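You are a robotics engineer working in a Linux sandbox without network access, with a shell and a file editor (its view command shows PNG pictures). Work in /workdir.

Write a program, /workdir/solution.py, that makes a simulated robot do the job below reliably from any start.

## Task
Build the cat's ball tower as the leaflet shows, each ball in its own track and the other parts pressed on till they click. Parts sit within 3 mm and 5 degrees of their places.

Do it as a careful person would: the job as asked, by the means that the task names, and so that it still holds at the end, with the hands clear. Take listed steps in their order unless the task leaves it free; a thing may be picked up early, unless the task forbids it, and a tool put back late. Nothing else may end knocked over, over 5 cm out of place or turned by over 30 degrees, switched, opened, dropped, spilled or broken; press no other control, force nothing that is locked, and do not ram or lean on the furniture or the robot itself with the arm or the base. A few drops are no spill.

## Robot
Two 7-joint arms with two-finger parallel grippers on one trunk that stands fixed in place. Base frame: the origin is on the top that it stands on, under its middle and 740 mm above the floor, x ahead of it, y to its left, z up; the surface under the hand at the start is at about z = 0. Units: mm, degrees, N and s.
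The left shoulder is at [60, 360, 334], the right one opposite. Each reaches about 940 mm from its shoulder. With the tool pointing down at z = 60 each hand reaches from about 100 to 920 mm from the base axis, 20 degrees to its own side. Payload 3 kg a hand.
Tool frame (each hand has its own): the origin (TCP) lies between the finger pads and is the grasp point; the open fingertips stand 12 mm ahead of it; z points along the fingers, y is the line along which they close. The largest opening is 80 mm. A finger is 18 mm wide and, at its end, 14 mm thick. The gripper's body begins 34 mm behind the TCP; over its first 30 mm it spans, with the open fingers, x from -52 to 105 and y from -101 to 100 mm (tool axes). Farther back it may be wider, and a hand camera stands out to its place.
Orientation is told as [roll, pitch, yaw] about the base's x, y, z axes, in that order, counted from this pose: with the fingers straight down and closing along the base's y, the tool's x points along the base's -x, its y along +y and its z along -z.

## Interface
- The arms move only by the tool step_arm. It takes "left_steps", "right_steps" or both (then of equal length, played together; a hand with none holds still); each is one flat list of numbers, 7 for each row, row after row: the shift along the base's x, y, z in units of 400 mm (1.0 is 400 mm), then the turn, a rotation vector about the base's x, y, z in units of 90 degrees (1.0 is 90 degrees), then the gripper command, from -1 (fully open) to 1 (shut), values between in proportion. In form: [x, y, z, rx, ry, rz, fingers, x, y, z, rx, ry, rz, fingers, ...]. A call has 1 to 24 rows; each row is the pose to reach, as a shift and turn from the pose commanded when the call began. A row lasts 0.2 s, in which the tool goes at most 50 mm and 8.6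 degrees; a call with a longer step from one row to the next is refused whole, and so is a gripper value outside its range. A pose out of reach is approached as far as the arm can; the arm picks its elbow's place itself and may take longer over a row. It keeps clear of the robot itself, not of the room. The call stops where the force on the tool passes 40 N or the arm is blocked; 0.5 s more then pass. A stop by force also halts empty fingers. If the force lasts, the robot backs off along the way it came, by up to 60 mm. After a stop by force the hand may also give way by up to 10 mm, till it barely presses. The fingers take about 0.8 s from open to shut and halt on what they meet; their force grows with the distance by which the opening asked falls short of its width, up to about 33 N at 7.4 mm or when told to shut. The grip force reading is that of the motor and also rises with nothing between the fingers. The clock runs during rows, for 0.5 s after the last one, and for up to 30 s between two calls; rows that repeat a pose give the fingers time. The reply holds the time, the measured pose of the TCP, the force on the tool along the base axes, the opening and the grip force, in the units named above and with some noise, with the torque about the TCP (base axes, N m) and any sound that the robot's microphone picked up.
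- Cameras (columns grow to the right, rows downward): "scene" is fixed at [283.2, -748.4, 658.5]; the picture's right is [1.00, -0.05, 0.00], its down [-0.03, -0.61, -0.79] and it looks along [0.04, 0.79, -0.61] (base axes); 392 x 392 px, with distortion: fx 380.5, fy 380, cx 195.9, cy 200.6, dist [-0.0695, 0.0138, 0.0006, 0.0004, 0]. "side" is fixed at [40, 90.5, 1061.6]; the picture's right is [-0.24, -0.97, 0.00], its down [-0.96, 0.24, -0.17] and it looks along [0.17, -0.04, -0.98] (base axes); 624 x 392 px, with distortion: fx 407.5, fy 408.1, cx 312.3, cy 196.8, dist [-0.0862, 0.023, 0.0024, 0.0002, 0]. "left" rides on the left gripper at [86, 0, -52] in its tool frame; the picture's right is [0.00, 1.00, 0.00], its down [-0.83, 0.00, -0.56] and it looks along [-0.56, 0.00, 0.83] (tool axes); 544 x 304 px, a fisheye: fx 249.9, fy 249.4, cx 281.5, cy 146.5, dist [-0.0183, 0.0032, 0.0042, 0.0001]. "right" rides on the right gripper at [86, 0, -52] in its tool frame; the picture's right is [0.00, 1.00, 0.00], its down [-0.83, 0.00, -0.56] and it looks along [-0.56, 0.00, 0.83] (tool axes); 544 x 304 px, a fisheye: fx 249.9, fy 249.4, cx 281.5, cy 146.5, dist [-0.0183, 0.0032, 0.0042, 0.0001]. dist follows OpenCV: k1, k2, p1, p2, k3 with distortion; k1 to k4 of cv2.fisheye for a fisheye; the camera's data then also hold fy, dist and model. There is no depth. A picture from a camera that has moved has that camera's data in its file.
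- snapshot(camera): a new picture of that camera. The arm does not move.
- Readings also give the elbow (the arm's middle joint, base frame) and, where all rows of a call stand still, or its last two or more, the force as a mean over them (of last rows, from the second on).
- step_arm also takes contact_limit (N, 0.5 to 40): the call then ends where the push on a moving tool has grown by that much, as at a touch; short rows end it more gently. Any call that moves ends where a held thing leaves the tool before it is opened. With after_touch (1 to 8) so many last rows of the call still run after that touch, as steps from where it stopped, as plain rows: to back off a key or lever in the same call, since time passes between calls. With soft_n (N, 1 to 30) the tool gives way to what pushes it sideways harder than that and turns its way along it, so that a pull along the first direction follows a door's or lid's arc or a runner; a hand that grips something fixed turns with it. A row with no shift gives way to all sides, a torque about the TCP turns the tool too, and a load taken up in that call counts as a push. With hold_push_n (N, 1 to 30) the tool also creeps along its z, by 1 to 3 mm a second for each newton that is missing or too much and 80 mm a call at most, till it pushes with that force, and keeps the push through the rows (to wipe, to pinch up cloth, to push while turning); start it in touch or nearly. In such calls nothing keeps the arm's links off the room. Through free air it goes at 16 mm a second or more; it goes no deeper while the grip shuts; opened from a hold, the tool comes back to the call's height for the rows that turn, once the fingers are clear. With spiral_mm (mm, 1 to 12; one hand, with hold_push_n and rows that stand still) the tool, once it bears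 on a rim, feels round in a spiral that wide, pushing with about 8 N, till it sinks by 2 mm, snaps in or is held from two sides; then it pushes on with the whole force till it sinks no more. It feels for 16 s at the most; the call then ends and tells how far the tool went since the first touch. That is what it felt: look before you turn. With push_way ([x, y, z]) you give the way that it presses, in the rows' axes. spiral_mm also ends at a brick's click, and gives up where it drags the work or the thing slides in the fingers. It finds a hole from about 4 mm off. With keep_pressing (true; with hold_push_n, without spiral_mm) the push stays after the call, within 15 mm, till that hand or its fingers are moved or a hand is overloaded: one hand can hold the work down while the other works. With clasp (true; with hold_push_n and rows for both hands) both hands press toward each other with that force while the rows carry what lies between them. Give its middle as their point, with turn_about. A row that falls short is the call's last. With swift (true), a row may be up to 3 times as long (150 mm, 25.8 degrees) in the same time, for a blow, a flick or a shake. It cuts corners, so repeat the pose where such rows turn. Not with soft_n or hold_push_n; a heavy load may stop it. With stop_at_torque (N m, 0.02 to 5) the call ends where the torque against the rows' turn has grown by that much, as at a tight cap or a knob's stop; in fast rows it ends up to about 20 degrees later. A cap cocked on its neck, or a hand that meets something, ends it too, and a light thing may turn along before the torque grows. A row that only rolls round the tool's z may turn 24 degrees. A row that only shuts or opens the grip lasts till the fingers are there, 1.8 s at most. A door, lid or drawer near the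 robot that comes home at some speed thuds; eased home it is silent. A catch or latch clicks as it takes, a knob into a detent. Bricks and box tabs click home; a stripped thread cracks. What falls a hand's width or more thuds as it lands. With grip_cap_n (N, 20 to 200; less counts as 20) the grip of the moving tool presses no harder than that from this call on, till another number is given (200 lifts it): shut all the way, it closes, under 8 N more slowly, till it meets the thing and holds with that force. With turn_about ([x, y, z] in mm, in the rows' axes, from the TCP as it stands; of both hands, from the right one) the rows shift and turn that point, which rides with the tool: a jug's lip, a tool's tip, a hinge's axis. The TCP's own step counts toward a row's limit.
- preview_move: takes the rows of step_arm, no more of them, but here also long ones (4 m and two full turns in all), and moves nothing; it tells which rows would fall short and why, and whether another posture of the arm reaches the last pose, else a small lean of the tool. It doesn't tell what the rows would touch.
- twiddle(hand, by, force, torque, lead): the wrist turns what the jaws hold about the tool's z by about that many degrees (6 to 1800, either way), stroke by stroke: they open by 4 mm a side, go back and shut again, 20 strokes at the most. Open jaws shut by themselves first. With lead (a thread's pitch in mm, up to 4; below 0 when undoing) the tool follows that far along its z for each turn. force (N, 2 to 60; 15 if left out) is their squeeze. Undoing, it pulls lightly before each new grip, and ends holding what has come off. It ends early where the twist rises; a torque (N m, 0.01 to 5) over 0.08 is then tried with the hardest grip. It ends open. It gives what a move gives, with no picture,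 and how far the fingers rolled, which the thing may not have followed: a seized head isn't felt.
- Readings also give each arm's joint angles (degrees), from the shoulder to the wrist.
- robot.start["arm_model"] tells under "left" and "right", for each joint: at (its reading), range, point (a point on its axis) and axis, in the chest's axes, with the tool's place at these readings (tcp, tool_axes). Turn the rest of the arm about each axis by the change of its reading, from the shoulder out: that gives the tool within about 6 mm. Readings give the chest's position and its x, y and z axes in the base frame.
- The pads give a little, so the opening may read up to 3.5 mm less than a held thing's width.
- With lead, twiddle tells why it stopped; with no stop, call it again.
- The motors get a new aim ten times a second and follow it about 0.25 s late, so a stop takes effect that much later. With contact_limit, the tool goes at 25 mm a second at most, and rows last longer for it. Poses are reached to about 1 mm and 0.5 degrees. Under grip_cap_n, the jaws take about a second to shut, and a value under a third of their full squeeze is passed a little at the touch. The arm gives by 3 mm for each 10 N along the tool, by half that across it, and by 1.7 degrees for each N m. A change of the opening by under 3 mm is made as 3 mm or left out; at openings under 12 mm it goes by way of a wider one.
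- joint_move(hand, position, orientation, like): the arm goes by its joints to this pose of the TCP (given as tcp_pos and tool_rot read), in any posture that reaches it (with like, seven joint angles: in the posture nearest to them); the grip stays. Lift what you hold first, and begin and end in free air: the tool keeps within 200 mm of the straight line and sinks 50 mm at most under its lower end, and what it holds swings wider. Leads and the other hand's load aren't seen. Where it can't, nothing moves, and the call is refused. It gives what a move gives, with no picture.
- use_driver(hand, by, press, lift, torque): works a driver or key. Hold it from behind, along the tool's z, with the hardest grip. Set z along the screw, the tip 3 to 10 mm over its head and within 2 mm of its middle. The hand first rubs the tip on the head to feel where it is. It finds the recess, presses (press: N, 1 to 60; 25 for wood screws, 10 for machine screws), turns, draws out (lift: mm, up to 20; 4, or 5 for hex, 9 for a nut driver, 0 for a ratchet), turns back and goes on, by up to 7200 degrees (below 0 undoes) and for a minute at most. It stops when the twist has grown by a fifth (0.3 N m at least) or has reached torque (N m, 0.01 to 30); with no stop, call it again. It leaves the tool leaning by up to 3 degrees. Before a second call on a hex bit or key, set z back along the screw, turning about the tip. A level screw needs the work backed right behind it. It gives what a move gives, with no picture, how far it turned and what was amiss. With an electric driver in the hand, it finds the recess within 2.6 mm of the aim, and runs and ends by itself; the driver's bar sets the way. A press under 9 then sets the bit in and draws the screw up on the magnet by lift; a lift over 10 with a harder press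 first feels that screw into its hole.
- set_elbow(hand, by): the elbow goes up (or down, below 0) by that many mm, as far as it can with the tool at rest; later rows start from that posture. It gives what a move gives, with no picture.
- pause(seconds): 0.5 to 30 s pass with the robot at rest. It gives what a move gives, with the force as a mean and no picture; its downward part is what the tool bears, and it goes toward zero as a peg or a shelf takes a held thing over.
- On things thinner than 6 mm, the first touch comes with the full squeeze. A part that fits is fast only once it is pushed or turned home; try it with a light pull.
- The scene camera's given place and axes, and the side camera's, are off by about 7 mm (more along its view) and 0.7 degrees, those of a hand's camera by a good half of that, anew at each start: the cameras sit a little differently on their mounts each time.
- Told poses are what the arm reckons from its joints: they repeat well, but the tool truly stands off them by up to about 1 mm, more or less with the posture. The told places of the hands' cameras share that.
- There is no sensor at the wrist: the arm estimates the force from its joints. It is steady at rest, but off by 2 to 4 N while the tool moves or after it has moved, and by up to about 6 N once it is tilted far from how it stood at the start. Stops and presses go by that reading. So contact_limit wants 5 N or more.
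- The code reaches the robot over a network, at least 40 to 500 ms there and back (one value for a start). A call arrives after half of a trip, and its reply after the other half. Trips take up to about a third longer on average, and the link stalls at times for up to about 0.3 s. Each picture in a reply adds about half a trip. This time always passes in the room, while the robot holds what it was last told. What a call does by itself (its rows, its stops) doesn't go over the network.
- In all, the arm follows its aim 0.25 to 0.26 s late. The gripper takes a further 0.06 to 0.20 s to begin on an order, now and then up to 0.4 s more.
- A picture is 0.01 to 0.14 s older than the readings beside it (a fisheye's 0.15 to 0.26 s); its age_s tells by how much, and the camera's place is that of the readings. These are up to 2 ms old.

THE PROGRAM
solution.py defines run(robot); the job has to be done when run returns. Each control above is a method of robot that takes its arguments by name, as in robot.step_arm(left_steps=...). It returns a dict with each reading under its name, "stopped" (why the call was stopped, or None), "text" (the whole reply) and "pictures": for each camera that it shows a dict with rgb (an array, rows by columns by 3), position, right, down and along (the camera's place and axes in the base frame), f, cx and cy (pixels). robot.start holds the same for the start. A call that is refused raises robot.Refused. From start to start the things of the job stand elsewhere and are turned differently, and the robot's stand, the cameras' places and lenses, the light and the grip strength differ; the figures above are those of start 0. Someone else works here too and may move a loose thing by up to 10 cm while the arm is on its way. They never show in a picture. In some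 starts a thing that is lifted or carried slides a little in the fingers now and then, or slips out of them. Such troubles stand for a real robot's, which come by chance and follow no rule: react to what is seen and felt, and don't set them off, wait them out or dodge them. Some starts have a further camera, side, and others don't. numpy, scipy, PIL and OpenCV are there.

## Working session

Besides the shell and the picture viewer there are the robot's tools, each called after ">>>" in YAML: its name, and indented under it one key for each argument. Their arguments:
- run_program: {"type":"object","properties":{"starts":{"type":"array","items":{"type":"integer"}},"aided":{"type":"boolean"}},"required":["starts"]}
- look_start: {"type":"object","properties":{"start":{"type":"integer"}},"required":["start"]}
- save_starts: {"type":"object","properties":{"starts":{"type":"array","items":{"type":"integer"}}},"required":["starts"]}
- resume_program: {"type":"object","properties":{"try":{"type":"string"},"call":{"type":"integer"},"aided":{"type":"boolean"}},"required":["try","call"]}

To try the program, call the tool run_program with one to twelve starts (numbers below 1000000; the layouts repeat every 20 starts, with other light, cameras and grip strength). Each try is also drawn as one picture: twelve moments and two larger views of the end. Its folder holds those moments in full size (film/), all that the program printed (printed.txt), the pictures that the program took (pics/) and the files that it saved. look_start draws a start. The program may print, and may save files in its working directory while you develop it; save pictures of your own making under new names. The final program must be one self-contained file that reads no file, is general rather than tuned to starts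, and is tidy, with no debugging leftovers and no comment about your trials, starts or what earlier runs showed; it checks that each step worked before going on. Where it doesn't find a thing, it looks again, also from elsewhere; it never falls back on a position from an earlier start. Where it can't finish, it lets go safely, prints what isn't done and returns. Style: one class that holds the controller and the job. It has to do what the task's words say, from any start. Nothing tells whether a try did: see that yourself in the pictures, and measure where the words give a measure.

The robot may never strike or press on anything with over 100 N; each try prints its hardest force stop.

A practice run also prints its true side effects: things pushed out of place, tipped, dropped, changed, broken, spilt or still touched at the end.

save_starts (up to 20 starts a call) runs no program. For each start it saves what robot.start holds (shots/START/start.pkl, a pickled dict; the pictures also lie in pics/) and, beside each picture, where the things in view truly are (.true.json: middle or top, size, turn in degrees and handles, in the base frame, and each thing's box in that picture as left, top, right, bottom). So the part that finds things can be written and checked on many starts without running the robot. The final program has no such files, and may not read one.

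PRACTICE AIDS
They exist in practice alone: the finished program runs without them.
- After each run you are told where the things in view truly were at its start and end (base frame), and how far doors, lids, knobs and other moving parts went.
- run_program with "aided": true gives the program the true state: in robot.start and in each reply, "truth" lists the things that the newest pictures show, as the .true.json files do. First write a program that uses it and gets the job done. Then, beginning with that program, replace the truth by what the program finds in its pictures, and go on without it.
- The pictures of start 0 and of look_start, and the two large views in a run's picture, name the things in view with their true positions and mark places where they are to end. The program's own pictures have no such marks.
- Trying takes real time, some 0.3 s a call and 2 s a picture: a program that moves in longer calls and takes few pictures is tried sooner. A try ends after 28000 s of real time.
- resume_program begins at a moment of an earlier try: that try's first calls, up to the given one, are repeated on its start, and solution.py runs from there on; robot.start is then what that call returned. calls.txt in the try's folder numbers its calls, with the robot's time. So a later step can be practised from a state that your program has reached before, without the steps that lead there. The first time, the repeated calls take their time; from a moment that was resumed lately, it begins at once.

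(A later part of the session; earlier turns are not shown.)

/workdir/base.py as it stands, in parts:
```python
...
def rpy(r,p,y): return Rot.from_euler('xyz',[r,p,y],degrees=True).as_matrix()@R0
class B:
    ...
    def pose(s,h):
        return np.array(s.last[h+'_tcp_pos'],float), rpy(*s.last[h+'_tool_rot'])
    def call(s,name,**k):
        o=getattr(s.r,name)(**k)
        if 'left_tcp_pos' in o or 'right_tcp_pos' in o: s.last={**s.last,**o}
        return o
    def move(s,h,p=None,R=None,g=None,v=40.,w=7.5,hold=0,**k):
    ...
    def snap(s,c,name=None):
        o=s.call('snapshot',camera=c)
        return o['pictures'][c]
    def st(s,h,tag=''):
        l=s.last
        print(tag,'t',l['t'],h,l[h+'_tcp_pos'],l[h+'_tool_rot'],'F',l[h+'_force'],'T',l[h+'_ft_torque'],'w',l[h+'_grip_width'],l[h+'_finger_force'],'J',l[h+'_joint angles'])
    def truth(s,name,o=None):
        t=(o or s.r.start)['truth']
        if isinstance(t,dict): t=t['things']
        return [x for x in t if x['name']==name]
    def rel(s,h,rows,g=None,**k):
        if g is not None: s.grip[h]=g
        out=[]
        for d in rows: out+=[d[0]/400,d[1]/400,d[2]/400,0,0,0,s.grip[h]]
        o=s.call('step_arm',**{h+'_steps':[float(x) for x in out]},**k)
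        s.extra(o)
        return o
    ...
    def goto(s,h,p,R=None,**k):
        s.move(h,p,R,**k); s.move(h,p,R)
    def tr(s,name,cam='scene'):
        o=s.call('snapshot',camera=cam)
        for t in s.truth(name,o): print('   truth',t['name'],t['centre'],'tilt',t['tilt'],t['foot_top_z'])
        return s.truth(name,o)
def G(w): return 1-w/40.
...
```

View /workdir/v/a.png

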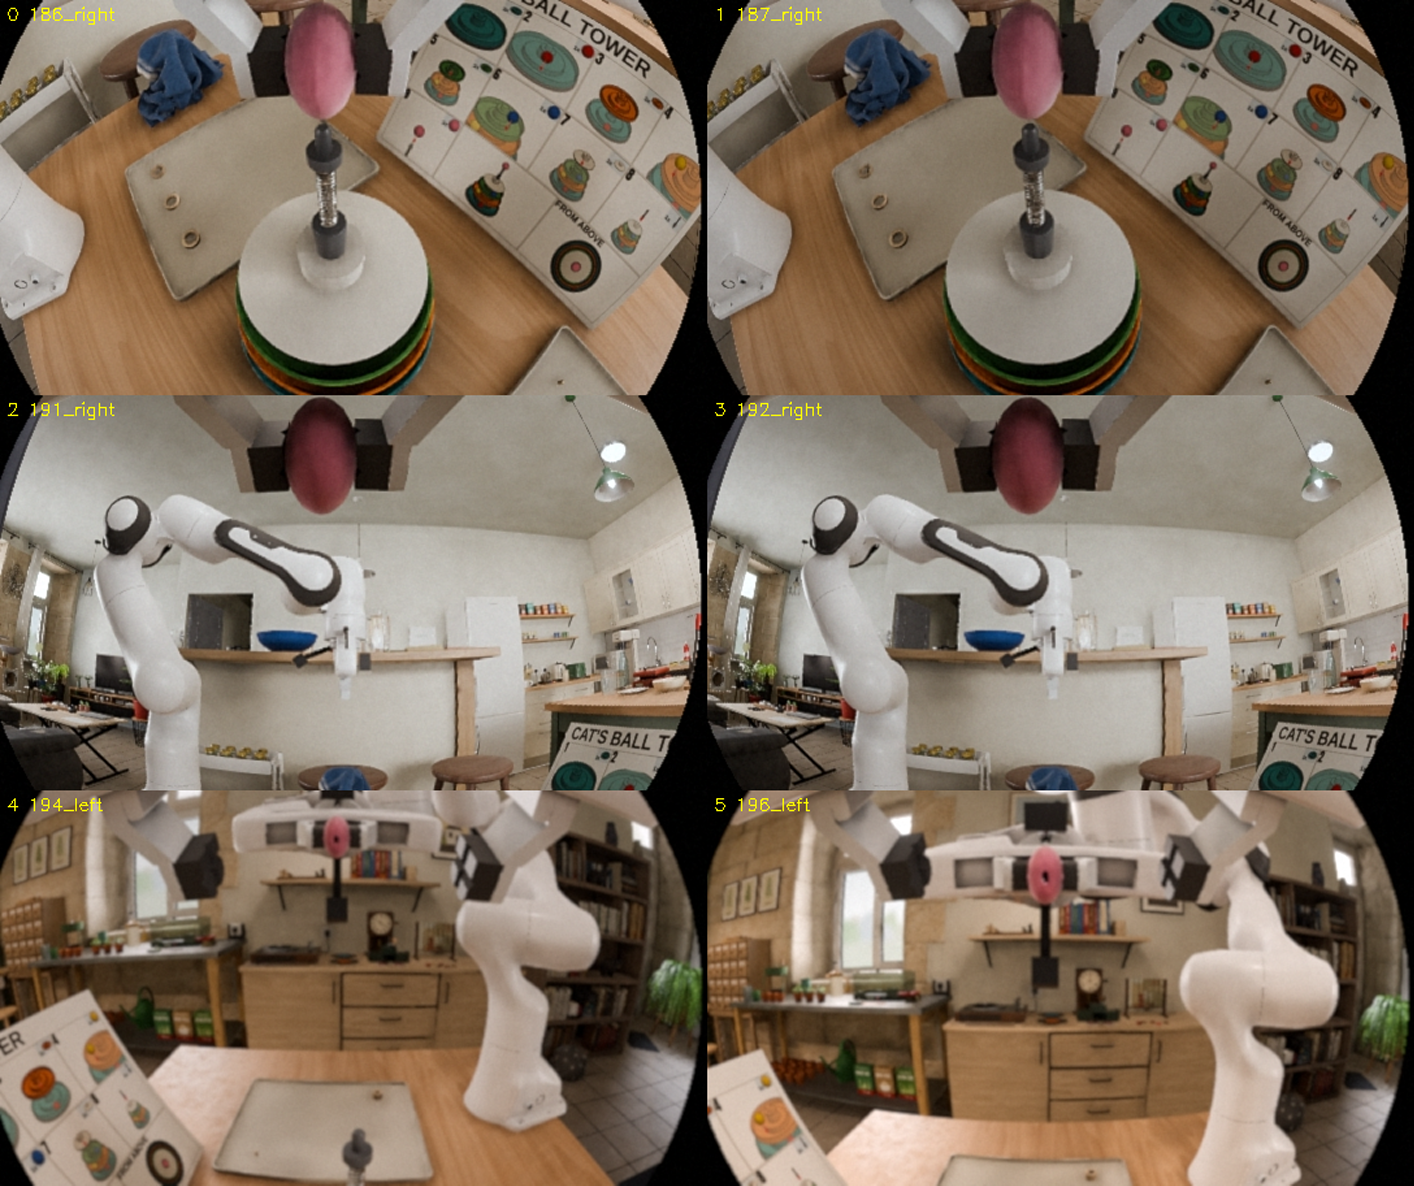

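```bash
cd /workdir; cat > exp9.py <<'E'
def run(robot):
    b=B(robot); h='right'; b.grip[h]=G(60)
    for w in (40,36,32,28):
        b.rel(h,[[0,0,0]]*4,g=G(w)); b.st(h,'grip')
    b.snap(h)
    b.move(h,[463,-137,60],v=5); b.tr('felt pompom',h)
    b.move(h,[463,-137,330],v=25)
    R=rpy(0,0,50)
    b.move(h,[370,11,330],R,v=20); b.tr('felt pompom',h)
    for d in ((0,0),(1,0),(-1,0),(0,1),(0,-1),(2,0),(-2,0),(0,2),(0,-2)):
        b.goto(h,[370.2+d[0],11+d[1],294],R,v=5)
        b.rel(h,[[0,0,-1*i] for i in range(1,16)],contact_limit=5); b.st(h,f'touch {d}'); b.tr('felt pompom',h)
        b.move(h,b.pose(h)[0]*[1,1,0]+[0,0,294],v=3)
E
cat base.py exp9.py > solution.py
```

```text
(no output)
```

>>> resume_program:
  try: "009_start7"
  call: 146
  aided: true

```text
start 7: the program ran to its end; ended at 248 s after 55 calls; force stops 0; side effects: cat pompom is still touched; picture: runs/011_start7/film.png
truly, at the start (base frame, mm): cat tower base middle [370.0, 10.0, 34.0], turned -90.0 degrees; track ball middle [289.0, 280.0, 22.0], turned -91.0 degrees; track ball middle [287.0, 205.0, 22.0], turned -91.0 degrees; track ball middle [290.0, 355.0, 22.0], turned -91.0 degrees; middle ball track middle [444.0, 287.0, 32.0], turned -91.0 degrees; upper ball track middle [466.0, -361.0, 32.0], turned -92.0 degrees; tower roof middle [320.0, -269.0, 22.0], turned -92.0 degrees; spring stalk middle [301.0, -401.0, 58.0], turned -92.0 degrees; felt pompom middle [463.0, -137.0, 17.0], turned -146.0 degrees; first cat tower tray middle [393.0, 268.0, 6.0], turned -91.0 degrees; second cat tower tray middle [399.0, -319.0, 9.0], turned -92.0 degrees; cat tower leaflet middle [684.0, -27.0, 133.0], turned -90.0 degrees; blue t-shirt middle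 [399.0, 555.0, 39.0], its own corners (two of the hem, then the upper outer ends) [[403.0, 478.0, 7.0], [372.0, 561.0, 2.0], [499.0, 575.0, 1.0], [327.0, 499.0, 3.0]], the middle of its top edge [474.0, 616.0, 7.0], 15% lying open
truly, at the end (base frame, mm): cat tower base middle [370.0, 11.0, 34.0], turned -90.0 degrees; track ball middle [330.0, 80.0, 33.0], turned -151.0 degrees; track ball middle [337.0, 69.0, 77.0], turned -151.0 degrees; track ball middle [342.0, 55.0, 121.0], turned -147.0 degrees; middle ball track middle [370.0, 11.0, 84.0], turned -121.0 degrees; upper ball track middle [370.0, 11.0, 128.0], turned -42.0 degrees; tower roof middle [370.0, 11.0, 162.0], turned -22.0 degrees; spring stalk middle [370.0, 11.0, 220.0], turned -2.0 degrees; felt pompom middle [372.0, 12.0, 295.0], turned -100.0 degrees; blue t-shirt middle [399.0, 555.0, 39.0], its own corners (two of the hem, then the upper outer ends) [[403.0, 478.0, 7.0], [372.0, 561.0, 2.0], [499.0, 575.0, 1.0], [327.0, 499.0, 3.0]], the middle of its top edge [474.0, 616.0, 7.0], 15% lying open; cat tower leaflet middle [684.0, -27.0, 133.0], turned -90.0 degrees; first cat tower tray middle [393.0, 268.0, 6.0], turned -91.0 degrees; second cat tower tray middle [399.0, -319.0, 9.0], turned -92.0 degrees
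6, 134.9, 4.0, 52.9, -2.6]
   truth felt pompom [371.0, 14.0, 286.0] tilt 12 [265.0, 308.0]
   >> ["stopped in row 11 (right hand): the force on the tool changed by as much as was asked; the commanded pose now lies on the row's line, as far along as the tool got"]
touch (0, 1) t 221.9 right [370.6, 12.1, 285.8] [-0.2, 0.3, 50.3] F [-2.4, 0.8, 3.2] T [-0.14, -0.34, 0.08] w 28.9 3.1 J [28.2, -8.0, 21.7, 134.3, 3.4, 53.4, -2.7]
   truth felt pompom [372.0, 15.0, 286.0] tilt 14 [264.0, 308.0]
   >> ["stopped in row 8 (right hand): the force on the tool changed by as much as was asked; the commanded pose now lies on the row's line, as far along as the tool got"]
touch (0, -1) t 226.8 right [370.1, 10.2, 288.5] [-0.3, 0.0, 50.1] F [-1.8, -1.0, 5.0] T [0.02, -0.21, 0.1] w 28.9 3.3 J [28.1, -8.7, 21.6, 134.7, 3.6, 53.4, -2.8]
   truth felt pompom [372.0, 13.0, 289.0] tilt 14 [266.0, 311.0]
   >> ["stopped in row 7 (right hand): the force on the tool changed by as much as was asked; the commanded pose now lies on the row's line, as far along as the tool got"]
touch (2, 0) t 231.4 right [372.1, 10.4, 288.0] [0.4, -0.2, 50.1] F [-3.4, -1.4, 3.8] T [0.13, -0.35, -0.03] w 28.9 2.9 J [28.1, -8.4, 21.3, 134.5, 4.3, 53.2, -3.5]
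   truth felt pompom [374.0, 13.0, 288.0] tilt 14 [266.0, 311.0]
   >> ["stopped in row 9 (right hand): the force on the tool changed by as much as was asked; the commanded pose now lies on the row's line, as far along as the tool got"]
touch (-2, 0) t 236.4 right [368.6, 11.5, 288.6] [-0.3, 0.0, 50.1] F [-1.0, 0.0, 2.5] T [0.05, -0.1, 0.14] w 28.9 2.9 J [28.2, -8.7, 21.8, 134.7, 3.6, 53.4, -2.5]
   truth felt pompom [370.0, 14.0, 289.0] tilt 15 [266.0, 311.0]
   >> ["stopped in row 10 (right hand): the force on the tool changed by as much as was asked; the commanded pose now lies on the row's line, as far along as the tool got"]
touch (0, 2) t 241.6 right [370.5, 12.7, 285.6] [0.1, -0.1, 50.1] F [-3.4, 1.3, 3.5] T [-0.15, -0.39, 0.01] w 28.9 3.4 J [28.1, -8.1, 21.7, 134.5, 3.9, 53.0, -2.8]
   truth felt pompom [372.0, 16.0, 286.0] tilt 17 [263.0, 309.0]
   >> ["stopped in row 8 (right hand): the force on the tool changed by as much as was asked; the commanded pose now lies on the row's line, as far along as the tool got"]
touch (0, -2) t 246.7 right [370.8, 8.9, 288.5] [-0.2, 0.3, 49.6] F [-2.6, 0.2, 3.3] T [-0.04, -0.22, 0.05] w 28.9 2.9 J [28.0, -8.6, 21.6, 134.5, 3.7, 53.9, -2.5]
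   truth felt pompom [372.0, 12.0, 289.0] tilt 18 [266.0, 313.0]
```

```bash
cd /workdir; cat runs/011_start7/printed.txt | sed 's/ J \[.*//; s/the force on the tool changed.*//' | cut -c1-170 | head -16
```

```text
grip t 187.3 right [462.5, -137.2, 18.4] [-0.1, 0.0, 0.1] F [-2.7, -1.1, 3.5] T [0.13, -0.24, 0.05] w 39.4 0.1
grip t 188.7 right [462.5, -137.2, 18.4] [-0.1, 0.0, 0.1] F [-2.8, -1.1, 3.5] T [0.13, -0.25, 0.06] w 35.5 0.1
   >> ['stopped in row 4 (right hand): the held thing left the tool; the commanded pose is now the measured one']
grip t 190.0 right [462.5, -137.2, 18.4] [-0.1, 0.0, 0.1] F [-2.7, -1.1, 3.5] T [0.13, -0.25, 0.05] w 32.0 1.4
   >> ['stopped in row 4 (right hand): the held thing left the tool; the commanded pose is now the measured one']
grip t 191.5 right [462.5, -137.2, 18.4] [-0.1, 0.0, 0.1] F [-2.8, -1.0, 3.6] T [0.11, -0.25, 0.04] w 28.1 4.0
   truth felt pompom [464.0, -136.0, 59.0] tilt 0 [42.0, 76.0]
   truth felt pompom [371.0, 12.0, 327.0] tilt 0 [310.0, 344.0]
   >> ["stopped in row 11 (right hand): 
touch (0, 0) t 205.0 right [371.0, 10.9, 286.3] [0.0, -0.2, 49.8] F [-0.8, -0.2, 3.5] T [0.08, -0.05, 0.02] w 25.0 19.8
   truth felt pompom [372.0, 12.0, 287.0] tilt 7 [267.0, 307.0]
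   >> ["stopped in row 10 (right hand): 
touch (1, 0) t 210.9 right [370.8, 11.4, 286.6] [-0.2, 0.3, 50.3] F [-1.9, -1.2, 4.1] T [0.15, -0.35, 0.18] w 28.9 3.1
   truth felt pompom [373.0, 14.0, 287.0] tilt 13 [265.0, 308.0]
   >> ["stopped in row 10 (right hand): 
touch (-1, 0) t 216.3 right [369.6, 11.1, 286.3] [0.0, -0.2, 49.8] F [-0.7, -0.2, 4.5] T [-0.01, -0.23, 0.09] w 28.9 3.3
```

```bash
cd /workdir; cat > exp9.py <<'E'
def run(robot):
    b=B(robot); h='right'; b.grip[h]=1
    R=rpy(0,0,50)
    b.extra=lambda o:None
    for d in ((0,0),(-.7,0),(.7,0),(0,.7),(0,-.7),(-.7,-.7),(-.7,.7),(.7,.7),(.7,-.7),(-1.4,0),(0,-1.4),(0,1.4),(1.4,0)):
        b.goto(h,[369.8+d[0],10.6+d[1],292],R,v=5); p=b.pose(h)[0]
        b.rel(h,[[0,0,-1*i] for i in range(1,16)],contact_limit=5); print(d,p,b.pose(h)[0],b.last[h+'_force'])
        b.move(h,b.pose(h)[0]*[1,1,0]+[0,0,292],v=3)
    b.tr('felt pompom',h)
    b.goto(h,[369.8,10.6,290],R,v=5)
    o=b.rel(h,[[0,0,0]]*4,hold_push_n=10,spiral_mm=3); print(o['text'][-400:]); b.st(h); b.tr('felt pompom',h)
E
cat base.py exp9.py > solution.py
```

```text
(no output)
```

>>> resume_program:
  try: "009_start7"
  call: 155
  aided: true

```text
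start 7: the program ran to its end; ended at 264 s after 57 calls; force stops 0; side effects: cat pompom is still touched; picture: runs/012_start7/film.png
truly, at the start (base frame, mm): cat tower base middle [370.0, 10.0, 34.0], turned -90.0 degrees; track ball middle [289.0, 280.0, 22.0], turned -91.0 degrees; track ball middle [287.0, 205.0, 22.0], turned -91.0 degrees; track ball middle [290.0, 355.0, 22.0], turned -91.0 degrees; middle ball track middle [444.0, 287.0, 32.0], turned -91.0 degrees; upper ball track middle [466.0, -361.0, 32.0], turned -92.0 degrees; tower roof middle [320.0, -269.0, 22.0], turned -92.0 degrees; spring stalk middle [301.0, -401.0, 58.0], turned -92.0 degrees; felt pompom middle [463.0, -137.0, 17.0], turned -146.0 degrees; first cat tower tray middle [393.0, 268.0, 6.0], turned -91.0 degrees; second cat tower tray middle [399.0, -319.0, 9.0], turned -92.0 degrees; cat tower leaflet middle [684.0, -27.0, 133.0], turned -90.0 degrees; blue t-shirt middle [399.0, 555.0, 39.0], its own corners (two of the hem, then the upper outer ends) [[403.0, 478.0, 7.0], [372.0, 561.0, 2.0], [499.0, 575.0, 1.0], [327.0, 499.0, 3.0]], the middle of its top edge [474.0, 616.0, 7.0], 15% lying open
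truly, at the end (base frame, mm): cat tower base middle [370.0, 11.0, 34.0], turned -90.0 degrees; track ball middle [330.0, 80.0, 33.0], turned -151.0 degrees; track ball middle [337.0, 69.0, 77.0], turned -151.0 degrees; track ball middle [340.0, 58.0, 121.0], turned -138.0 degrees; middle ball track middle [370.0, 11.0, 84.0], turned -121.0 degrees; upper ball track middle [370.0, 11.0, 128.0], turned -42.0 degrees; tower roof middle [370.0, 11.0, 162.0], turned -21.0 degrees; spring stalk middle [370.0, 12.0, 220.0], turned -4.0 degrees; felt pompom middle [371.0, 13.0, 288.0], turned -98.0 degrees; blue t-shirt middle [399.0, 555.0, 39.0], its own corners (two of the hem, then the upper outer ends) [[403.0, 478.0, 7.0], [372.0, 561.0, 2.0], [499.0, 575.0, 1.0], [327.0, 499.0, 3.0]], the middle of its top edge [474.0, 616.0, 7.0], 15% lying open; cat tower leaflet middle [684.0, -27.0, 133.0], turned -90.0 degrees; first cat tower tray middle [393.0, 268.0, 6.0], turned -91.0 degrees; second cat tower tray middle [399.0, -319.0, 9.0], turned -92.0 degrees
(0, 0) [369.7  11.1 292.6] [370.   11.5 289.9] [-2.7, 1.1, 3.6]
(-0.7, 0) [368.8  10.4 291.8] [369.3  10.5 290.6] [-2.6, 1.1, 3.4]
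(0.7, 0) [370.4  10.5 291.7] [370.7  10.9 290.8] [-2.8, 0.5, 2.0]
(0, 0.7) [369.8  10.9 292.5] [369.7  10.9 290.4] [-3.0, -0.9, 3.9]
(0, -0.7) [369.8  10.  292.1] [370.   10.2 290.7] [-2.2, 0.0, 4.5]
(-0.7, -0.7) [369.4  10.6 290.9] [369.4  10.6 290.3] [-2.9, -0.9, 2.2]
(-0.7, 0.7) [369.4  11.3 292.3] [368.8  11.1 290.6] [-1.6, -0.2, 4.0]
(0.7, 0.7) [370.9  11.9 291.7] [371.1  12.3 290.9] [-3.1, -0.3, 1.9]
(0.7, -0.7) [370.4  10.1 291.7] [370.7  10.4 291.2] [-3.6, 1.6, 2.6]
(-1.4, 0) [368.8  10.5 291.7] [368.5   9.9 290.5] [-1.2, 0.9, 2.6]
(0, -1.4) [369.6   9.7 292.4] [369.7   9.2 291. ] [-3.1, -0.4, 2.1]
(0, 1.4) [369.1  12.3 291.8] [369.4  12.6 290.8] [-2.7, -0.8, 3.2]
(1.4, 0) [371.4  11.2 291.5] [371.5  11.  291.1] [-3.3, 1.8, 1.9]
   truth felt pompom [372.0, 11.0, 289.0] tilt 1 [272.0, 307.0]
ue: [-0.14, -0.21, 0.0]
right_grip_width: 19.5
right_finger_force: 32.4
right_joint angles: [27.3, -8.4, 22.4, 134.0, 4.0, 54.0, -2.9]
right_elbow: [71.9, -319.1, 657.9]
right joints allow a turn about the tool's z of: [120.0, -210.0]
the right tool went since the first touch: [1.1, 1.6, 0.2]
chest position: [-0.1, -0.1, 333.9]
chest axes: [[1.0, 0.0, 0.0001], [0.0, 1.0, 0.0], [-0.0001, 0.0, 1.0]]
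 t 263.7 right [370.7, 12.3, 290.5] [0.0, 0.2, 50.0] F [-8.2, -4.4, 11.9] T [-0.14, -0.21, 0.0] w 19.5 32.4 J [27.3, -8.4, 22.4, 134.0, 4.0, 54.0, -2.9]
   truth felt pompom [371.0, 13.0, 288.0] tilt 1 [271.0, 305.0]
```

```bash
cd /workdir; cat > exp9.py <<'E'
def run(robot):
    b=B(robot); h='right'; b.grip[h]=G(60)
    b.goto(h,[463,-137,17.5],v=3)
    b.rel(h,[[0,0,0]]*5,g=G(42)); b.st(h,'grip')
    b.rel(h,[[0,0,0]]*5,g=G(34)); b.st(h,'grip')
    b.move(h,[463,-137,60],v=5); b.tr('felt pompom',h)
    b.move(h,[463,-137,330],v=25)
    R=rpy(0,0,50)
    b.move(h,[370,11,330],R,v=20); b.tr('felt pompom',h)
    b.goto(h,[369.8,10.6,293],R,v=5); b.st(h); b.tr('felt pompom',h)
    b.move('left',[385,90,330],rpy(0,-35,-60)); b.snap('left')
    for i in range(12):
        b.rel(h,[[0,0,-1.2]]); b.st(h); b.tr('felt pompom',h)
    b.rel(h,[[0,0,0]]*5,g=G(50)); b.st(h,'open'); b.tr('felt pompom',h)
E
cat base.py exp9.py > solution.py
```

```text
(no output)
```

>>> resume_program:
  try: "009_start7"
  call: 146
  aided: true

```text
start 7: the program ran to its end; ended at 216 s after 40 calls; force stops 0; side effects: none; picture: runs/013_start7/film.png
truly, at the start (base frame, mm): cat tower base middle [370.0, 10.0, 34.0], turned -90.0 degrees; track ball middle [289.0, 280.0, 22.0], turned -91.0 degrees; track ball middle [287.0, 205.0, 22.0], turned -91.0 degrees; track ball middle [290.0, 355.0, 22.0], turned -91.0 degrees; middle ball track middle [444.0, 287.0, 32.0], turned -91.0 degrees; upper ball track middle [466.0, -361.0, 32.0], turned -92.0 degrees; tower roof middle [320.0, -269.0, 22.0], turned -92.0 degrees; spring stalk middle [301.0, -401.0, 58.0], turned -92.0 degrees; felt pompom middle [463.0, -137.0, 17.0], turned -146.0 degrees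; first cat tower tray middle [393.0, 268.0, 6.0], turned -91.0 degrees; second cat tower tray middle [399.0, -319.0, 9.0], turned -92.0 degrees; cat tower leaflet middle [684.0, -27.0, 133.0], turned -90.0 degrees; blue t-shirt middle [399.0, 555.0, 39.0], its own corners (two of the hem, then the upper outer ends) [[403.0, 478.0, 7.0], [372.0, 561.0, 2.0], [499.0, 575.0, 1.0], [327.0, 499.0, 3.0]], the middle of its top edge [474.0, 616.0, 7.0], 15% lying open
truly, at the end (base frame, mm): cat tower base middle [370.0, 11.0, 34.0], turned -90.0 degrees; track ball middle [330.0, 80.0, 33.0], turned -151.0 degrees; track ball middle [337.0, 69.0, 77.0], turned -151.0 degrees; track ball middle [342.0, 55.0, 121.0], turned -147.0 degrees; middle ball track middle [370.0, 11.0, 84.0], turned -121.0 degrees; upper ball track middle [370.0, 11.0, 128.0], turned -42.0 degrees; tower roof middle [370.0, 11.0, 162.0], turned -22.0 degrees; spring stalk middle [370.0, 11.0, 220.0], turned -2.0 degrees; felt pompom middle [368.0, 3.0, 283.0], turned -88.0 degrees; first cat tower tray middle [393.0, 268.0, 6.0], turned -91.0 degrees; cat tower leaflet middle [684.0, -27.0, 133.0], turned -90.0 degrees; second cat tower tray middle [399.0, -319.0, 9.0], turned -92.0 degrees
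20.0, 138.7, 7.3, 48.7, -11.0]
   truth felt pompom [369.0, 4.0, 289.0] tilt 4 [271.0, 308.0]
 t 206.6 right [368.4, 3.5, 289.4] [1.1, -4.2, 55.1] F [-15.9, -28.7, 2.8] T [2.23, -1.43, 2.9] w 33.5 0.5 J [28.9, -11.7, 20.0, 138.7, 7.5, 48.5, -11.2]
   truth felt pompom [369.0, 4.0, 289.0] tilt 4 [270.0, 307.0]
 t 207.4 right [368.6, 3.9, 288.4] [1.2, -4.2, 55.1] F [-16.6, -29.9, 3.9] T [2.45, -1.47, 2.88] w 33.5 1.2 J [28.9, -11.6, 20.0, 138.8, 7.6, 48.3, -11.3]
   truth felt pompom [369.0, 4.0, 288.0] tilt 5 [269.0, 307.0]
 t 208.3 right [368.7, 4.1, 288.2] [1.3, -4.3, 55.1] F [-15.9, -31.2, 4.9] T [2.56, -1.37, 2.92] w 33.5 0.3 J [28.9, -11.6, 20.0, 138.9, 7.6, 48.1, -11.4]
   truth felt pompom [369.0, 5.0, 288.0] tilt 4 [270.0, 306.0]
 t 209.2 right [369.0, 4.3, 287.5] [1.3, -4.4, 55.1] F [-15.4, -30.1, 6.7] T [2.49, -1.31, 2.95] w 33.9 1.1 J [28.9, -11.5, 20.0, 138.9, 7.7, 47.9, -11.5]
   truth felt pompom [369.0, 5.0, 288.0] tilt 5 [269.0, 307.0]
 t 210.0 right [368.8, 4.4, 286.6] [1.4, -4.4, 55.1] F [-15.8, -29.8, 5.3] T [2.63, -1.22, 3.02] w 33.9 0.6 J [28.9, -11.4, 20.0, 139.0, 7.8, 47.8, -11.5]
   truth felt pompom [369.0, 4.0, 288.0] tilt 9 [268.0, 307.0]
 t 210.9 right [368.7, 4.5, 285.7] [1.5, -4.5, 55.0] F [-13.6, -30.6, 8.2] T [2.72, -0.86, 3.08] w 33.5 0.5 J [28.9, -11.3, 20.0, 139.1, 7.9, 47.6, -11.5]
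   truth felt pompom [369.0, 4.0, 287.0] tilt 13 [266.0, 308.0]
 t 211.7 right [368.5, 4.0, 284.7] [1.5, -4.5, 55.0] F [-13.4, -30.5, 8.7] T [2.78, -0.8, 3.04] w 33.5 0.2 J [28.9, -11.4, 20.0, 139.3, 8.0, 47.4, -11.5]
   truth felt pompom [368.0, 4.0, 287.0] tilt 15 [265.0, 309.0]
 t 212.6 right [368.6, 4.3, 284.0] [1.6, -4.6, 55.0] F [-14.5, -31.8, 9.6] T [2.94, -0.84, 3.06] w 33.9 1.5 J [28.9, -11.3, 20.0, 139.3, 8.1, 47.2, -11.7]
   truth felt pompom [368.0, 4.0, 286.0] tilt 18 [264.0, 309.0]
 t 213.4 right [368.5, 4.3, 283.4] [1.7, -4.7, 55.0] F [-15.1, -31.3, 11.2] T [2.92, -0.82, 3.04] w 33.9 1.3 J [28.9, -11.3, 20.0, 139.5, 8.3, 47.0, -11.8]
   truth felt pompom [368.0, 4.0, 286.0] tilt 20 [263.0, 309.0]
 t 214.3 right [368.6, 4.4, 282.3] [1.8, -4.8, 54.9] F [-17.3, -31.1, 10.9] T [3.0, -1.03, 3.1] w 33.5 0.7 J [29.0, -11.2, 20.0, 139.6, 8.4, 46.7, -11.8]
   truth felt pompom [368.0, 4.0, 285.0] tilt 22 [262.0, 309.0]
open t 216.3 right [368.4, 4.4, 282.3] [1.8, -4.7, 54.7] F [-17.2, -31.4, 9.7] T [2.99, -0.99, 3.13] w 49.5 0.0 J [28.9, -11.2, 20.0, 139.6, 8.4, 46.8, -11.6]
   truth felt pompom [368.0, 3.0, 283.0] tilt 29 [258.0, 308.0]
```

```bash
cd /workdir; cat runs/013_start7/printed.txt | sed 's/ J \[.*//; s/the force on the tool changed.*//' | cut -c1-170 | head -12
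```

```text
grip t 188.9 right [462.3, -136.2, 17.2] [-0.1, 0.0, 0.1] F [0.1, 0.9, 3.5] T [-0.07, -0.02, 0.02] w 41.3 0.0
grip t 190.6 right [462.3, -136.2, 17.2] [-0.1, 0.0, 0.1] F [0.1, 0.9, 3.5] T [-0.07, -0.04, 0.01] w 33.5 0.9
   truth felt pompom [464.0, -137.0, 60.0] tilt 0 [43.0, 77.0]
   truth felt pompom [370.0, 12.0, 329.0] tilt 0 [312.0, 346.0]
 t 201.2 right [370.0, 10.3, 292.8] [-0.1, 0.0, 49.9] F [-1.8, 0.0, 4.1] T [-0.05, -0.17, 0.08] w 33.5 0.4
   truth felt pompom [370.0, 11.0, 292.0] tilt 0 [276.0, 309.0]
 t 204.9 right [368.1, 3.2, 290.7] [1.0, -3.9, 54.9] F [-13.1, -29.7, 0.7] T [2.27, -1.2, 2.79] w 33.5 0.1
   truth felt pompom [368.0, 4.0, 290.0] tilt 4 [272.0, 309.0]
 t 205.7 right [368.2, 3.1, 289.9] [1.1, -4.0, 55.0] F [-14.9, -28.5, 2.0] T [2.21, -1.38, 2.87] w 33.5 0.7
   truth felt pompom [369.0, 4.0, 289.0] tilt 4 [271.0, 308.0]
 t 206.6 right [368.4, 3.5, 289.4] [1.1, -4.2, 55.1] F [-15.9, -28.7, 2.8] T [2.23, -1.43, 2.9] w 33.5 0.5
   truth felt pompom [369.0, 4.0, 289.0] tilt 4 [270.0, 307.0]
```

```bash
cd /workdir; awk '$2>198 && $2<206' runs/013_start7/calls.txt | tr '\n' ';'; cat > exp9.py <<'E'
def run(robot):
    b=B(robot); h='right'; b.grip[h]=G(34)
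    b.st(h)
    for i in range(12):
        b.rel(h,[[0,0,-1.2]]); b.st(h); b.tr('felt pompom',h)
    b.rel(h,[[0,0,0]]*5,g=G(50)); b.st(h,'open'); b.tr('felt pompom',h)
E
cat base.py exp9.py | sed "s/,'J',l\[h+'_joint angles'\]//" > solution.py
```

```text
154 198.2 s step_arm;155 198.3 s snapshot;156 200.5 s step_arm;157 201.2 s step_arm;158 201.3 s snapshot;159 204.0 s step_arm;160 204.1 s snapshot;161 204.9 s step_arm;162 204.9 s snapshot;163 205.7 s step_arm;164 205.8 s snapshot;
```

>>> resume_program:
  try: "013_start7"
  call: 158
  aided: true

```text
start 7: the program ran to its end; ended at 214 s after 26 calls; force stops 0; side effects: none; picture: runs/014_start7/film.png
truly, at the start (base frame, mm): cat tower base middle [370.0, 10.0, 34.0], turned -90.0 degrees; track ball middle [289.0, 280.0, 22.0], turned -91.0 degrees; track ball middle [287.0, 205.0, 22.0], turned -91.0 degrees; track ball middle [290.0, 355.0, 22.0], turned -91.0 degrees; middle ball track middle [444.0, 287.0, 32.0], turned -91.0 degrees; upper ball track middle [466.0, -361.0, 32.0], turned -92.0 degrees; tower roof middle [320.0, -269.0, 22.0], turned -92.0 degrees; spring stalk middle [301.0, -401.0, 58.0], turned -92.0 degrees; felt pompom middle [463.0, -137.0, 17.0], turned -146.0 degrees; first cat tower tray middle [393.0, 268.0, 6.0], turned -91.0 degrees; second cat tower tray middle [399.0, -319.0, 9.0], turned -92.0 degrees; cat tower leaflet middle [684.0, -27.0, 133.0], turned -90.0 degrees; blue t-shirt middle [399.0, 555.0, 39.0], its own corners (two of the hem, then the upper outer ends) [[403.0, 478.0, 7.0], [372.0, 561.0, 2.0], [499.0, 575.0, 1.0], [327.0, 499.0, 3.0]], the middle of its top edge [474.0, 616.0, 7.0], 15% lying open
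truly, at the end (base frame, mm): cat tower base middle [370.0, 11.0, 34.0], turned -90.0 degrees; track ball middle [330.0, 80.0, 33.0], turned -151.0 degrees; track ball middle [337.0, 69.0, 77.0], turned -151.0 degrees; track ball middle [342.0, 55.0, 121.0], turned -147.0 degrees; middle ball track middle [370.0, 11.0, 84.0], turned -121.0 degrees; upper ball track middle [370.0, 11.0, 128.0], turned -42.0 degrees; tower roof middle [370.0, 11.0, 162.0], turned -22.0 degrees; spring stalk middle [370.0, 11.0, 220.0], turned -2.0 degrees; felt pompom middle [369.0, 11.0, 279.0], turned -95.0 degrees; blue t-shirt middle [399.0, 555.0, 39.0], its own corners (two of the hem, then the upper outer ends) [[403.0, 478.0, 7.0], [372.0, 561.0, 2.0], [499.0, 575.0, 1.0], [327.0, 499.0, 3.0]], the middle of its top edge [474.0, 616.0, 7.0], 15% lying open; cat tower leaflet middle [684.0, -27.0, 133.0], turned -90.0 degrees; first cat tower tray middle [393.0, 268.0, 6.0], turned -91.0 degrees; second cat tower tray middle [399.0, -319.0, 9.0], turned -92.0 degrees
 t 201.3 right [369.9, 10.4, 293.0] [-0.1, 0.0, 49.9] F [-1.8, 0.0, 4.1] T [-0.07, -0.19, 0.07] w 33.5 0.3
 t 202.1 right [368.9, 10.5, 291.9] [-0.1, 0.0, 49.9] F [-3.5, 1.4, 2.4] T [-0.13, -0.34, 0.1] w 33.5 0.6
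   truth felt pompom [369.0, 11.0, 291.0] tilt 0 [275.0, 308.0]
 t 203.0 right [369.1, 10.4, 290.7] [-0.1, 0.0, 49.9] F [-3.3, 1.6, 2.2] T [-0.16, -0.29, 0.07] w 33.5 0.0
   truth felt pompom [369.0, 11.0, 290.0] tilt 0 [273.0, 307.0]
 t 203.8 right [369.1, 10.3, 289.6] [-0.1, 0.0, 49.9] F [-2.3, 2.4, 5.2] T [-0.24, -0.18, 0.12] w 33.5 0.2
   truth felt pompom [369.0, 11.0, 289.0] tilt 0 [272.0, 306.0]
 t 204.7 right [369.1, 10.3, 288.8] [-0.1, 0.0, 49.9] F [-2.4, 0.0, 4.8] T [-0.02, -0.21, 0.18] w 33.5 0.4
   truth felt pompom [369.0, 11.0, 288.0] tilt 0 [271.0, 305.0]
 t 205.5 right [369.1, 10.4, 287.3] [-0.1, 0.0, 49.9] F [-1.8, 0.1, 4.2] T [-0.03, -0.13, 0.19] w 33.5 0.4
   truth felt pompom [369.0, 11.0, 287.0] tilt 0 [270.0, 304.0]
 t 206.4 right [369.3, 10.4, 286.3] [-0.1, 0.0, 49.9] F [-2.0, 0.0, 4.1] T [0.02, -0.17, 0.13] w 33.5 1.2
   truth felt pompom [369.0, 11.0, 286.0] tilt 0 [269.0, 303.0]
 t 207.3 right [369.0, 10.3, 285.2] [-0.1, 0.0, 49.9] F [-2.7, 1.8, 2.7] T [-0.16, -0.3, 0.12] w 33.5 0.8
   truth felt pompom [369.0, 11.0, 285.0] tilt 0 [268.0, 302.0]
 t 208.1 right [369.2, 10.5, 283.7] [-0.1, 0.0, 49.9] F [-2.3, 0.9, 2.8] T [-0.08, -0.27, 0.11] w 33.5 0.1
   truth felt pompom [369.0, 11.0, 283.0] tilt 0 [266.0, 300.0]
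 t 209.0 right [369.2, 10.3, 282.5] [-0.1, 0.0, 49.9] F [-2.4, 0.7, 4.5] T [-0.05, -0.35, 0.09] w 33.5 0.8
   truth felt pompom [369.0, 11.0, 282.0] tilt 0 [265.0, 299.0]
 t 209.8 right [369.4, 10.5, 281.1] [-0.1, 0.0, 49.9] F [-2.5, 0.0, 2.0] T [0.0, -0.27, 0.11] w 33.5 0.6
   truth felt pompom [370.0, 11.0, 281.0] tilt 0 [264.0, 298.0]
 t 210.7 right [369.2, 10.6, 280.0] [-0.1, 0.0, 49.9] F [-3.4, 0.8, 4.4] T [-0.11, -0.4, 0.13] w 33.5 0.6
   truth felt pompom [370.0, 11.0, 280.0] tilt 0 [263.0, 296.0]
 t 211.6 right [369.2, 10.4, 279.1] [-0.1, 0.0, 49.9] F [-2.4, 0.5, 3.6] T [-0.07, -0.33, 0.06] w 33.5 0.2
   truth felt pompom [370.0, 11.0, 279.0] tilt 0 [262.0, 296.0]
open t 213.4 right [369.3, 10.4, 279.1] [0.3, 0.3, 49.9] F [-3.7, 0.9, 4.2] T [-0.18, -0.49, 0.04] w 49.5 0.0
   truth felt pompom [369.0, 11.0, 279.0] tilt 0 [262.0, 296.0]
```

```bash
cd /workdir; tail -2 runs/014_start7/calls.txt; cat > exp9.py <<'E'
def run(robot):
    b=B(robot); h='right'; b.grip[h]=G(50)
    b.snap(h)
    b.move(h,[369.6,10.6,325],v=5); b.snap(h)
    b.rel(h,[[0,0,0]]*2,g=1); b.st(h); b.snap(h)
    b.rel(h,[[0,0,-1.5*i] for i in range(1,20)],contact_limit=6); b.st(h,'touch'); b.tr('felt pompom',h)
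    for i in range(8):
        o=b.rel(h,[[0,0,-1.3]]*2); b.st(h); 
        if 'snap' in o['text']: break
    b.tr('felt pompom',h)
    b.move(h,[369.6,10.6,325],v=5); b.tr('felt pompom',h)
E
cat base.py exp9.py | sed "s/,'J',l\[h+'_joint angles'\]//" > solution.py
```

```text
183 213.4 s step_arm
184 213.5 s snapshot
```

>>> resume_program:
  try: "014_start7"
  call: 184
  aided: true

```text
start 7: the program ran to its end; ended at 227 s after 14 calls; force stops 0; side effects: none; picture: runs/015_start7/film.png
truly, at the start (base frame, mm): cat tower base middle [370.0, 10.0, 34.0], turned -90.0 degrees; track ball middle [289.0, 280.0, 22.0], turned -91.0 degrees; track ball middle [287.0, 205.0, 22.0], turned -91.0 degrees; track ball middle [290.0, 355.0, 22.0], turned -91.0 degrees; middle ball track middle [444.0, 287.0, 32.0], turned -91.0 degrees; upper ball track middle [466.0, -361.0, 32.0], turned -92.0 degrees; tower roof middle [320.0, -269.0, 22.0], turned -92.0 degrees; spring stalk middle [301.0, -401.0, 58.0], turned -92.0 degrees; felt pompom middle [463.0, -137.0, 17.0], turned -146.0 degrees; first cat tower tray middle [393.0, 268.0, 6.0], turned -91.0 degrees; second cat tower tray middle [399.0, -319.0, 9.0], turned -92.0 degrees; cat tower leaflet middle [684.0, -27.0, 133.0], turned -90.0 degrees; blue t-shirt middle [399.0, 555.0, 39.0], its own corners (two of the hem, then the upper outer ends) [[403.0, 478.0, 7.0], [372.0, 561.0, 2.0], [499.0, 575.0, 1.0], [327.0, 499.0, 3.0]], the middle of its top edge [474.0, 616.0, 7.0], 15% lying open
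truly, at the end (base frame, mm): cat tower base middle [370.0, 11.0, 34.0], turned -90.0 degrees; track ball middle [330.0, 80.0, 33.0], turned -151.0 degrees; track ball middle [337.0, 69.0, 77.0], turned -151.0 degrees; track ball middle [342.0, 55.0, 121.0], turned -147.0 degrees; middle ball track middle [370.0, 11.0, 84.0], turned -121.0 degrees; upper ball track middle [370.0, 11.0, 128.0], turned -42.0 degrees; tower roof middle [370.0, 11.0, 162.0], turned -22.0 degrees; spring stalk middle [370.0, 11.0, 220.0], turned -2.0 degrees; felt pompom middle [370.0, 11.0, 277.0], turned -95.0 degrees; blue t-shirt middle [399.0, 555.0, 39.0], its own corners (two of the hem, then the upper outer ends) [[403.0, 478.0, 7.0], [372.0, 561.0, 2.0], [499.0, 575.0, 1.0], [327.0, 499.0, 3.0]], the middle of its top edge [474.0, 616.0, 7.0], 15% lying open; first cat tower tray middle [393.0, 268.0, 6.0], turned -91.0 degrees; cat tower leaflet middle [684.0, -27.0, 133.0], turned -90.0 degrees
 t 218.0 right [369.7, 10.2, 324.6] [0.3, 0.3, 49.9] F [-2.1, -0.2, 0.8] T [0.0, -0.28, -0.03] w 0.0 25.3
   >> ["stopped in row 15 (right hand): the force on the tool changed by as much as was asked; the commanded pose now lies on the row's line, as far along as the tool got"]
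touch t 221.6 right [370.2, 10.6, 307.5] [0.3, 0.3, 49.9] F [-1.2, 0.9, 5.2] T [-0.12, -0.17, 0.11] w 0.0 24.7
   truth felt pompom [370.0, 11.0, 279.0] tilt 0 [262.0, 296.0]
 t 222.7 right [370.2, 10.6, 307.4] [0.3, 0.3, 49.9] F [-1.2, 0.8, 6.6] T [-0.13, -0.18, 0.13] w 0.0 24.9
 t 223.6 right [370.4, 10.8, 307.3] [0.2, 0.2, 49.9] F [-1.5, 1.0, 8.1] T [-0.16, -0.19, 0.12] w 0.0 24.6
 t 224.6 right [370.4, 10.9, 307.0] [0.2, -0.1, 49.9] F [-3.0, -1.0, 12.2] T [-0.05, -0.31, 0.08] w 0.0 24.9
   >> ['heard: snap']
 t 225.6 right [370.3, 11.0, 306.2] [0.2, -0.1, 49.9] F [-3.6, -2.1, 11.1] T [0.04, -0.3, 0.1] w 0.0 24.6
   truth felt pompom [370.0, 11.0, 277.0] tilt 0 [260.0, 294.0]
   truth felt pompom [370.0, 11.0, 277.0] tilt 0 [261.0, 294.0]
```

```bash
cd /workdir; cat > exp9.py <<'E'
def run(robot):
    b=B(robot); h='right'; b.grip[h]=G(34); b.extra=lambda o:None
    R=rpy(0,0,50); u=R[:,0]; v=R[:,1]
    def t():
        o=b.call('snapshot',camera=h); x=b.truth('felt pompom',o)[0]; return x['centre'],x['tilt']
    for d in (0.7*u,-.7*u,.7*v,-.7*v,1.3*u,-1.3*u,1.3*v,-1.3*v,2*u,-2*u,3*u):
        b.goto(h,np.array([369.6,10.5,291])+d,R,v=5); p=b.pose(h)[0]; t0=t()
        b.rel(h,[[0,0,-1*i] for i in range(1,8)]); print(d.round(1),p,t0,b.pose(h)[0],t())
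        b.move(h,b.pose(h)[0]*[1,1,0]+[0,0,291],v=2)
E
cat base.py exp9.py | sed "s/,'J',l\[h+'_joint angles'\]//" > solution.py
```

```text
(no output)
```

>>> resume_program:
  try: "013_start7"
  call: 158
  aided: true

```text
start 7: the program ran to its end; ended at 257 s after 66 calls; force stops 0; side effects: cat pompom is still touched; picture: runs/016_start7/film.png
truly, at the start (base frame, mm): cat tower base middle [370.0, 10.0, 34.0], turned -90.0 degrees; track ball middle [289.0, 280.0, 22.0], turned -91.0 degrees; track ball middle [287.0, 205.0, 22.0], turned -91.0 degrees; track ball middle [290.0, 355.0, 22.0], turned -91.0 degrees; middle ball track middle [444.0, 287.0, 32.0], turned -91.0 degrees; upper ball track middle [466.0, -361.0, 32.0], turned -92.0 degrees; tower roof middle [320.0, -269.0, 22.0], turned -92.0 degrees; spring stalk middle [301.0, -401.0, 58.0], turned -92.0 degrees; felt pompom middle [463.0, -137.0, 17.0], turned -146.0 degrees; first cat tower tray middle [393.0, 268.0, 6.0], turned -91.0 degrees; second cat tower tray middle [399.0, -319.0, 9.0], turned -92.0 degrees; cat tower leaflet middle [684.0, -27.0, 133.0], turned -90.0 degrees; blue t-shirt middle [399.0, 555.0, 39.0], its own corners (two of the hem, then the upper outer ends) [[403.0, 478.0, 7.0], [372.0, 561.0, 2.0], [499.0, 575.0, 1.0], [327.0, 499.0, 3.0]], the middle of its top edge [474.0, 616.0, 7.0], 15% lying open
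truly, at the end (base frame, mm): cat tower base middle [370.0, 11.0, 34.0], turned -90.0 degrees; track ball middle [330.0, 80.0, 33.0], turned -151.0 degrees; track ball middle [337.0, 69.0, 77.0], turned -151.0 degrees; track ball middle [342.0, 55.0, 121.0], turned -147.0 degrees; middle ball track middle [370.0, 11.0, 84.0], turned -121.0 degrees; upper ball track middle [370.0, 11.0, 128.0], turned -42.0 degrees; tower roof middle [370.0, 11.0, 162.0], turned -22.0 degrees; spring stalk middle [370.0, 11.0, 220.0], turned -2.0 degrees; felt pompom middle [369.0, 10.0, 296.0], turned -93.0 degrees; blue t-shirt middle [399.0, 555.0, 39.0], its own corners (two of the hem, then the upper outer ends) [[403.0, 478.0, 7.0], [372.0, 561.0, 2.0], [499.0, 575.0, 1.0], [327.0, 499.0, 3.0]], the middle of its top edge [474.0, 616.0, 7.0], 15% lying open; cat tower leaflet middle [684.0, -27.0, 133.0], turned -90.0 degrees; first cat tower tray middle [393.0, 268.0, 6.0], turned -91.0 degrees; second cat tower tray middle [399.0, -319.0, 9.0], turned -92.0 degrees
[-0.4 -0.5  0. ] [368.4  10.4 291.5] ([369.0, 11.0, 291.0], 0) [369.5  10.4 284.2] ([370.0, 11.0, 284.0], 0)
[ 0.4  0.5 -0. ] [369.6  11.4 291.4] ([370.0, 12.0, 291.0], 0) [369.8  11.1 284.1] ([370.0, 12.0, 284.0], 2)
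[-0.5  0.4  0. ] [368.6  11.3 290.1] ([369.0, 12.0, 290.0], 2) [368.9  11.  283.2] ([369.0, 12.0, 283.0], 2)
[ 0.5 -0.4 -0. ] [370.1   9.7 290.7] ([370.0, 10.0, 290.0], 4) [370.    9.9 284.3] ([371.0, 11.0, 285.0], 3)
[-0.8 -1.   0. ] [368.9   9.9 290.8] ([370.0, 11.0, 292.0], 3) [369.3  10.1 283.3] ([370.0, 11.0, 284.0], 3)
[ 0.8  1.  -0. ] [370.6  11.7 291.1] ([371.0, 13.0, 291.0], 3) [370.5  11.5 283.8] ([371.0, 13.0, 285.0], 8)
[-1.   0.8  0. ] [368.  11. 291.] ([369.0, 12.0, 292.0], 8) [368.2  10.5 284.5] ([369.0, 12.0, 287.0], 7)
[ 1.  -0.8 -0. ] [370.9  10.1 290.8] ([372.0, 12.0, 294.0], 7) [371.    9.5 284.6] ([373.0, 11.0, 289.0], 10)
[-1.3 -1.5  0. ] [368.6   9.4 291.5] ([370.0, 11.0, 296.0], 10) [368.2   9.1 284.4] ([370.0, 11.0, 289.0], 10)
[ 1.3  1.5 -0. ] [370.4  12.7 291.4] ([372.0, 15.0, 296.0], 10) [370.5  12.6 284. ] ([372.0, 15.0, 289.0], 10)
[-1.9 -2.3  0. ] [367.6   8.2 290. ] ([369.0, 10.0, 295.0], 10) [367.9   7.9 284. ] ([370.0, 10.0, 289.0], 10)
```

```bash
cd /workdir; cat > exp10.py <<'E'
def run(robot):
    b=B(robot)
    b.move('right',[480,-250,400]); b.move('left',[480,250,400])
    b.goto('left',[400,130,400],rpy(0,0,0)); b.st('left')
    b.goto('right',[400,-150,480],rpy(0,-55,90)); b.snap('right')
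    b.goto('left',[400,130,400],rpy(0,0,-90),g=G(50)); b.snap('right')
    b.move('right',[420,-300,380],rpy(0,34,0)); b.snap('right')
    b.move('left',[400,270,380],rpy(0,34,0),g=-1); b.snap('left')
E
cat base.py exp10.py > solution.py
```

```text
(no output)
```

>>> run_program:
  starts: [4]
  aided: true

```text
start 4: the program ran to its end; ended at 21 s after 14 calls; force stops 0; side effects: none; picture: runs/017_start4/film.png
truly, at the start (base frame, mm): cat tower base middle [273.0, 0.0, 34.0], turned 163.0 degrees; track ball middle [198.0, 308.0, 22.0], turned -92.0 degrees; track ball middle [196.0, 233.0, 22.0], turned -92.0 degrees; track ball middle [200.0, 383.0, 22.0], turned -92.0 degrees; middle ball track middle [353.0, 313.0, 32.0], turned -92.0 degrees; upper ball track middle [363.0, -352.0, 32.0], turned -92.0 degrees; tower roof middle [218.0, -260.0, 22.0], turned -92.0 degrees; spring stalk middle [198.0, -392.0, 58.0], turned -92.0 degrees; felt pompom middle [452.0, 45.0, 17.0], turned -175.0 degrees; cat tower leaflet middle [592.0, 21.0, 133.0], turned -90.0 degrees; first cat tower tray middle [303.0, 295.0, 6.0], turned -92.0 degrees; blue t-shirt middle [299.0, 556.0, 39.0], its own corners (two of the hem, then the upper outer ends) [[303.0, 478.0, 7.0], [272.0, 561.0, 2.0], [398.0, 575.0, 1.0], [227.0, 499.0, 3.0]], the middle of its top edge [374.0, 616.0, 7.0], 15% lying open
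truly, at the end (base frame, mm): cat tower base middle [273.0, 0.0, 34.0], turned 163.0 degrees; track ball middle [198.0, 308.0, 22.0], turned -92.0 degrees; track ball middle [196.0, 233.0, 22.0], turned -92.0 degrees; track ball middle [200.0, 383.0, 22.0], turned -92.0 degrees; middle ball track middle [353.0, 313.0, 32.0], turned -92.0 degrees; upper ball track middle [363.0, -352.0, 32.0], turned -92.0 degrees; tower roof middle [218.0, -260.0, 22.0], turned -92.0 degrees; spring stalk middle [198.0, -392.0, 58.0], turned -92.0 degrees; felt pompom middle [452.0, 45.0, 17.0], turned -175.0 degrees; first cat tower tray middle [303.0, 295.0, 6.0], turned -92.0 degrees; second cat tower tray middle [296.0, -310.0, 9.0], turned -92.0 degrees; cat tower leaflet middle [592.0, 21.0, 133.0], turned -90.0 degrees
 t 5.3 left [400.5, 130.0, 400.1] [0.0, 0.1, 0.1] F [-1.3, 0.9, -0.7] T [-0.06, -0.04, 0.04] w 79.9 0.1 J [12.1, -28.1, 18.8, 135.2, 9.2, 71.9, 26.0]
```

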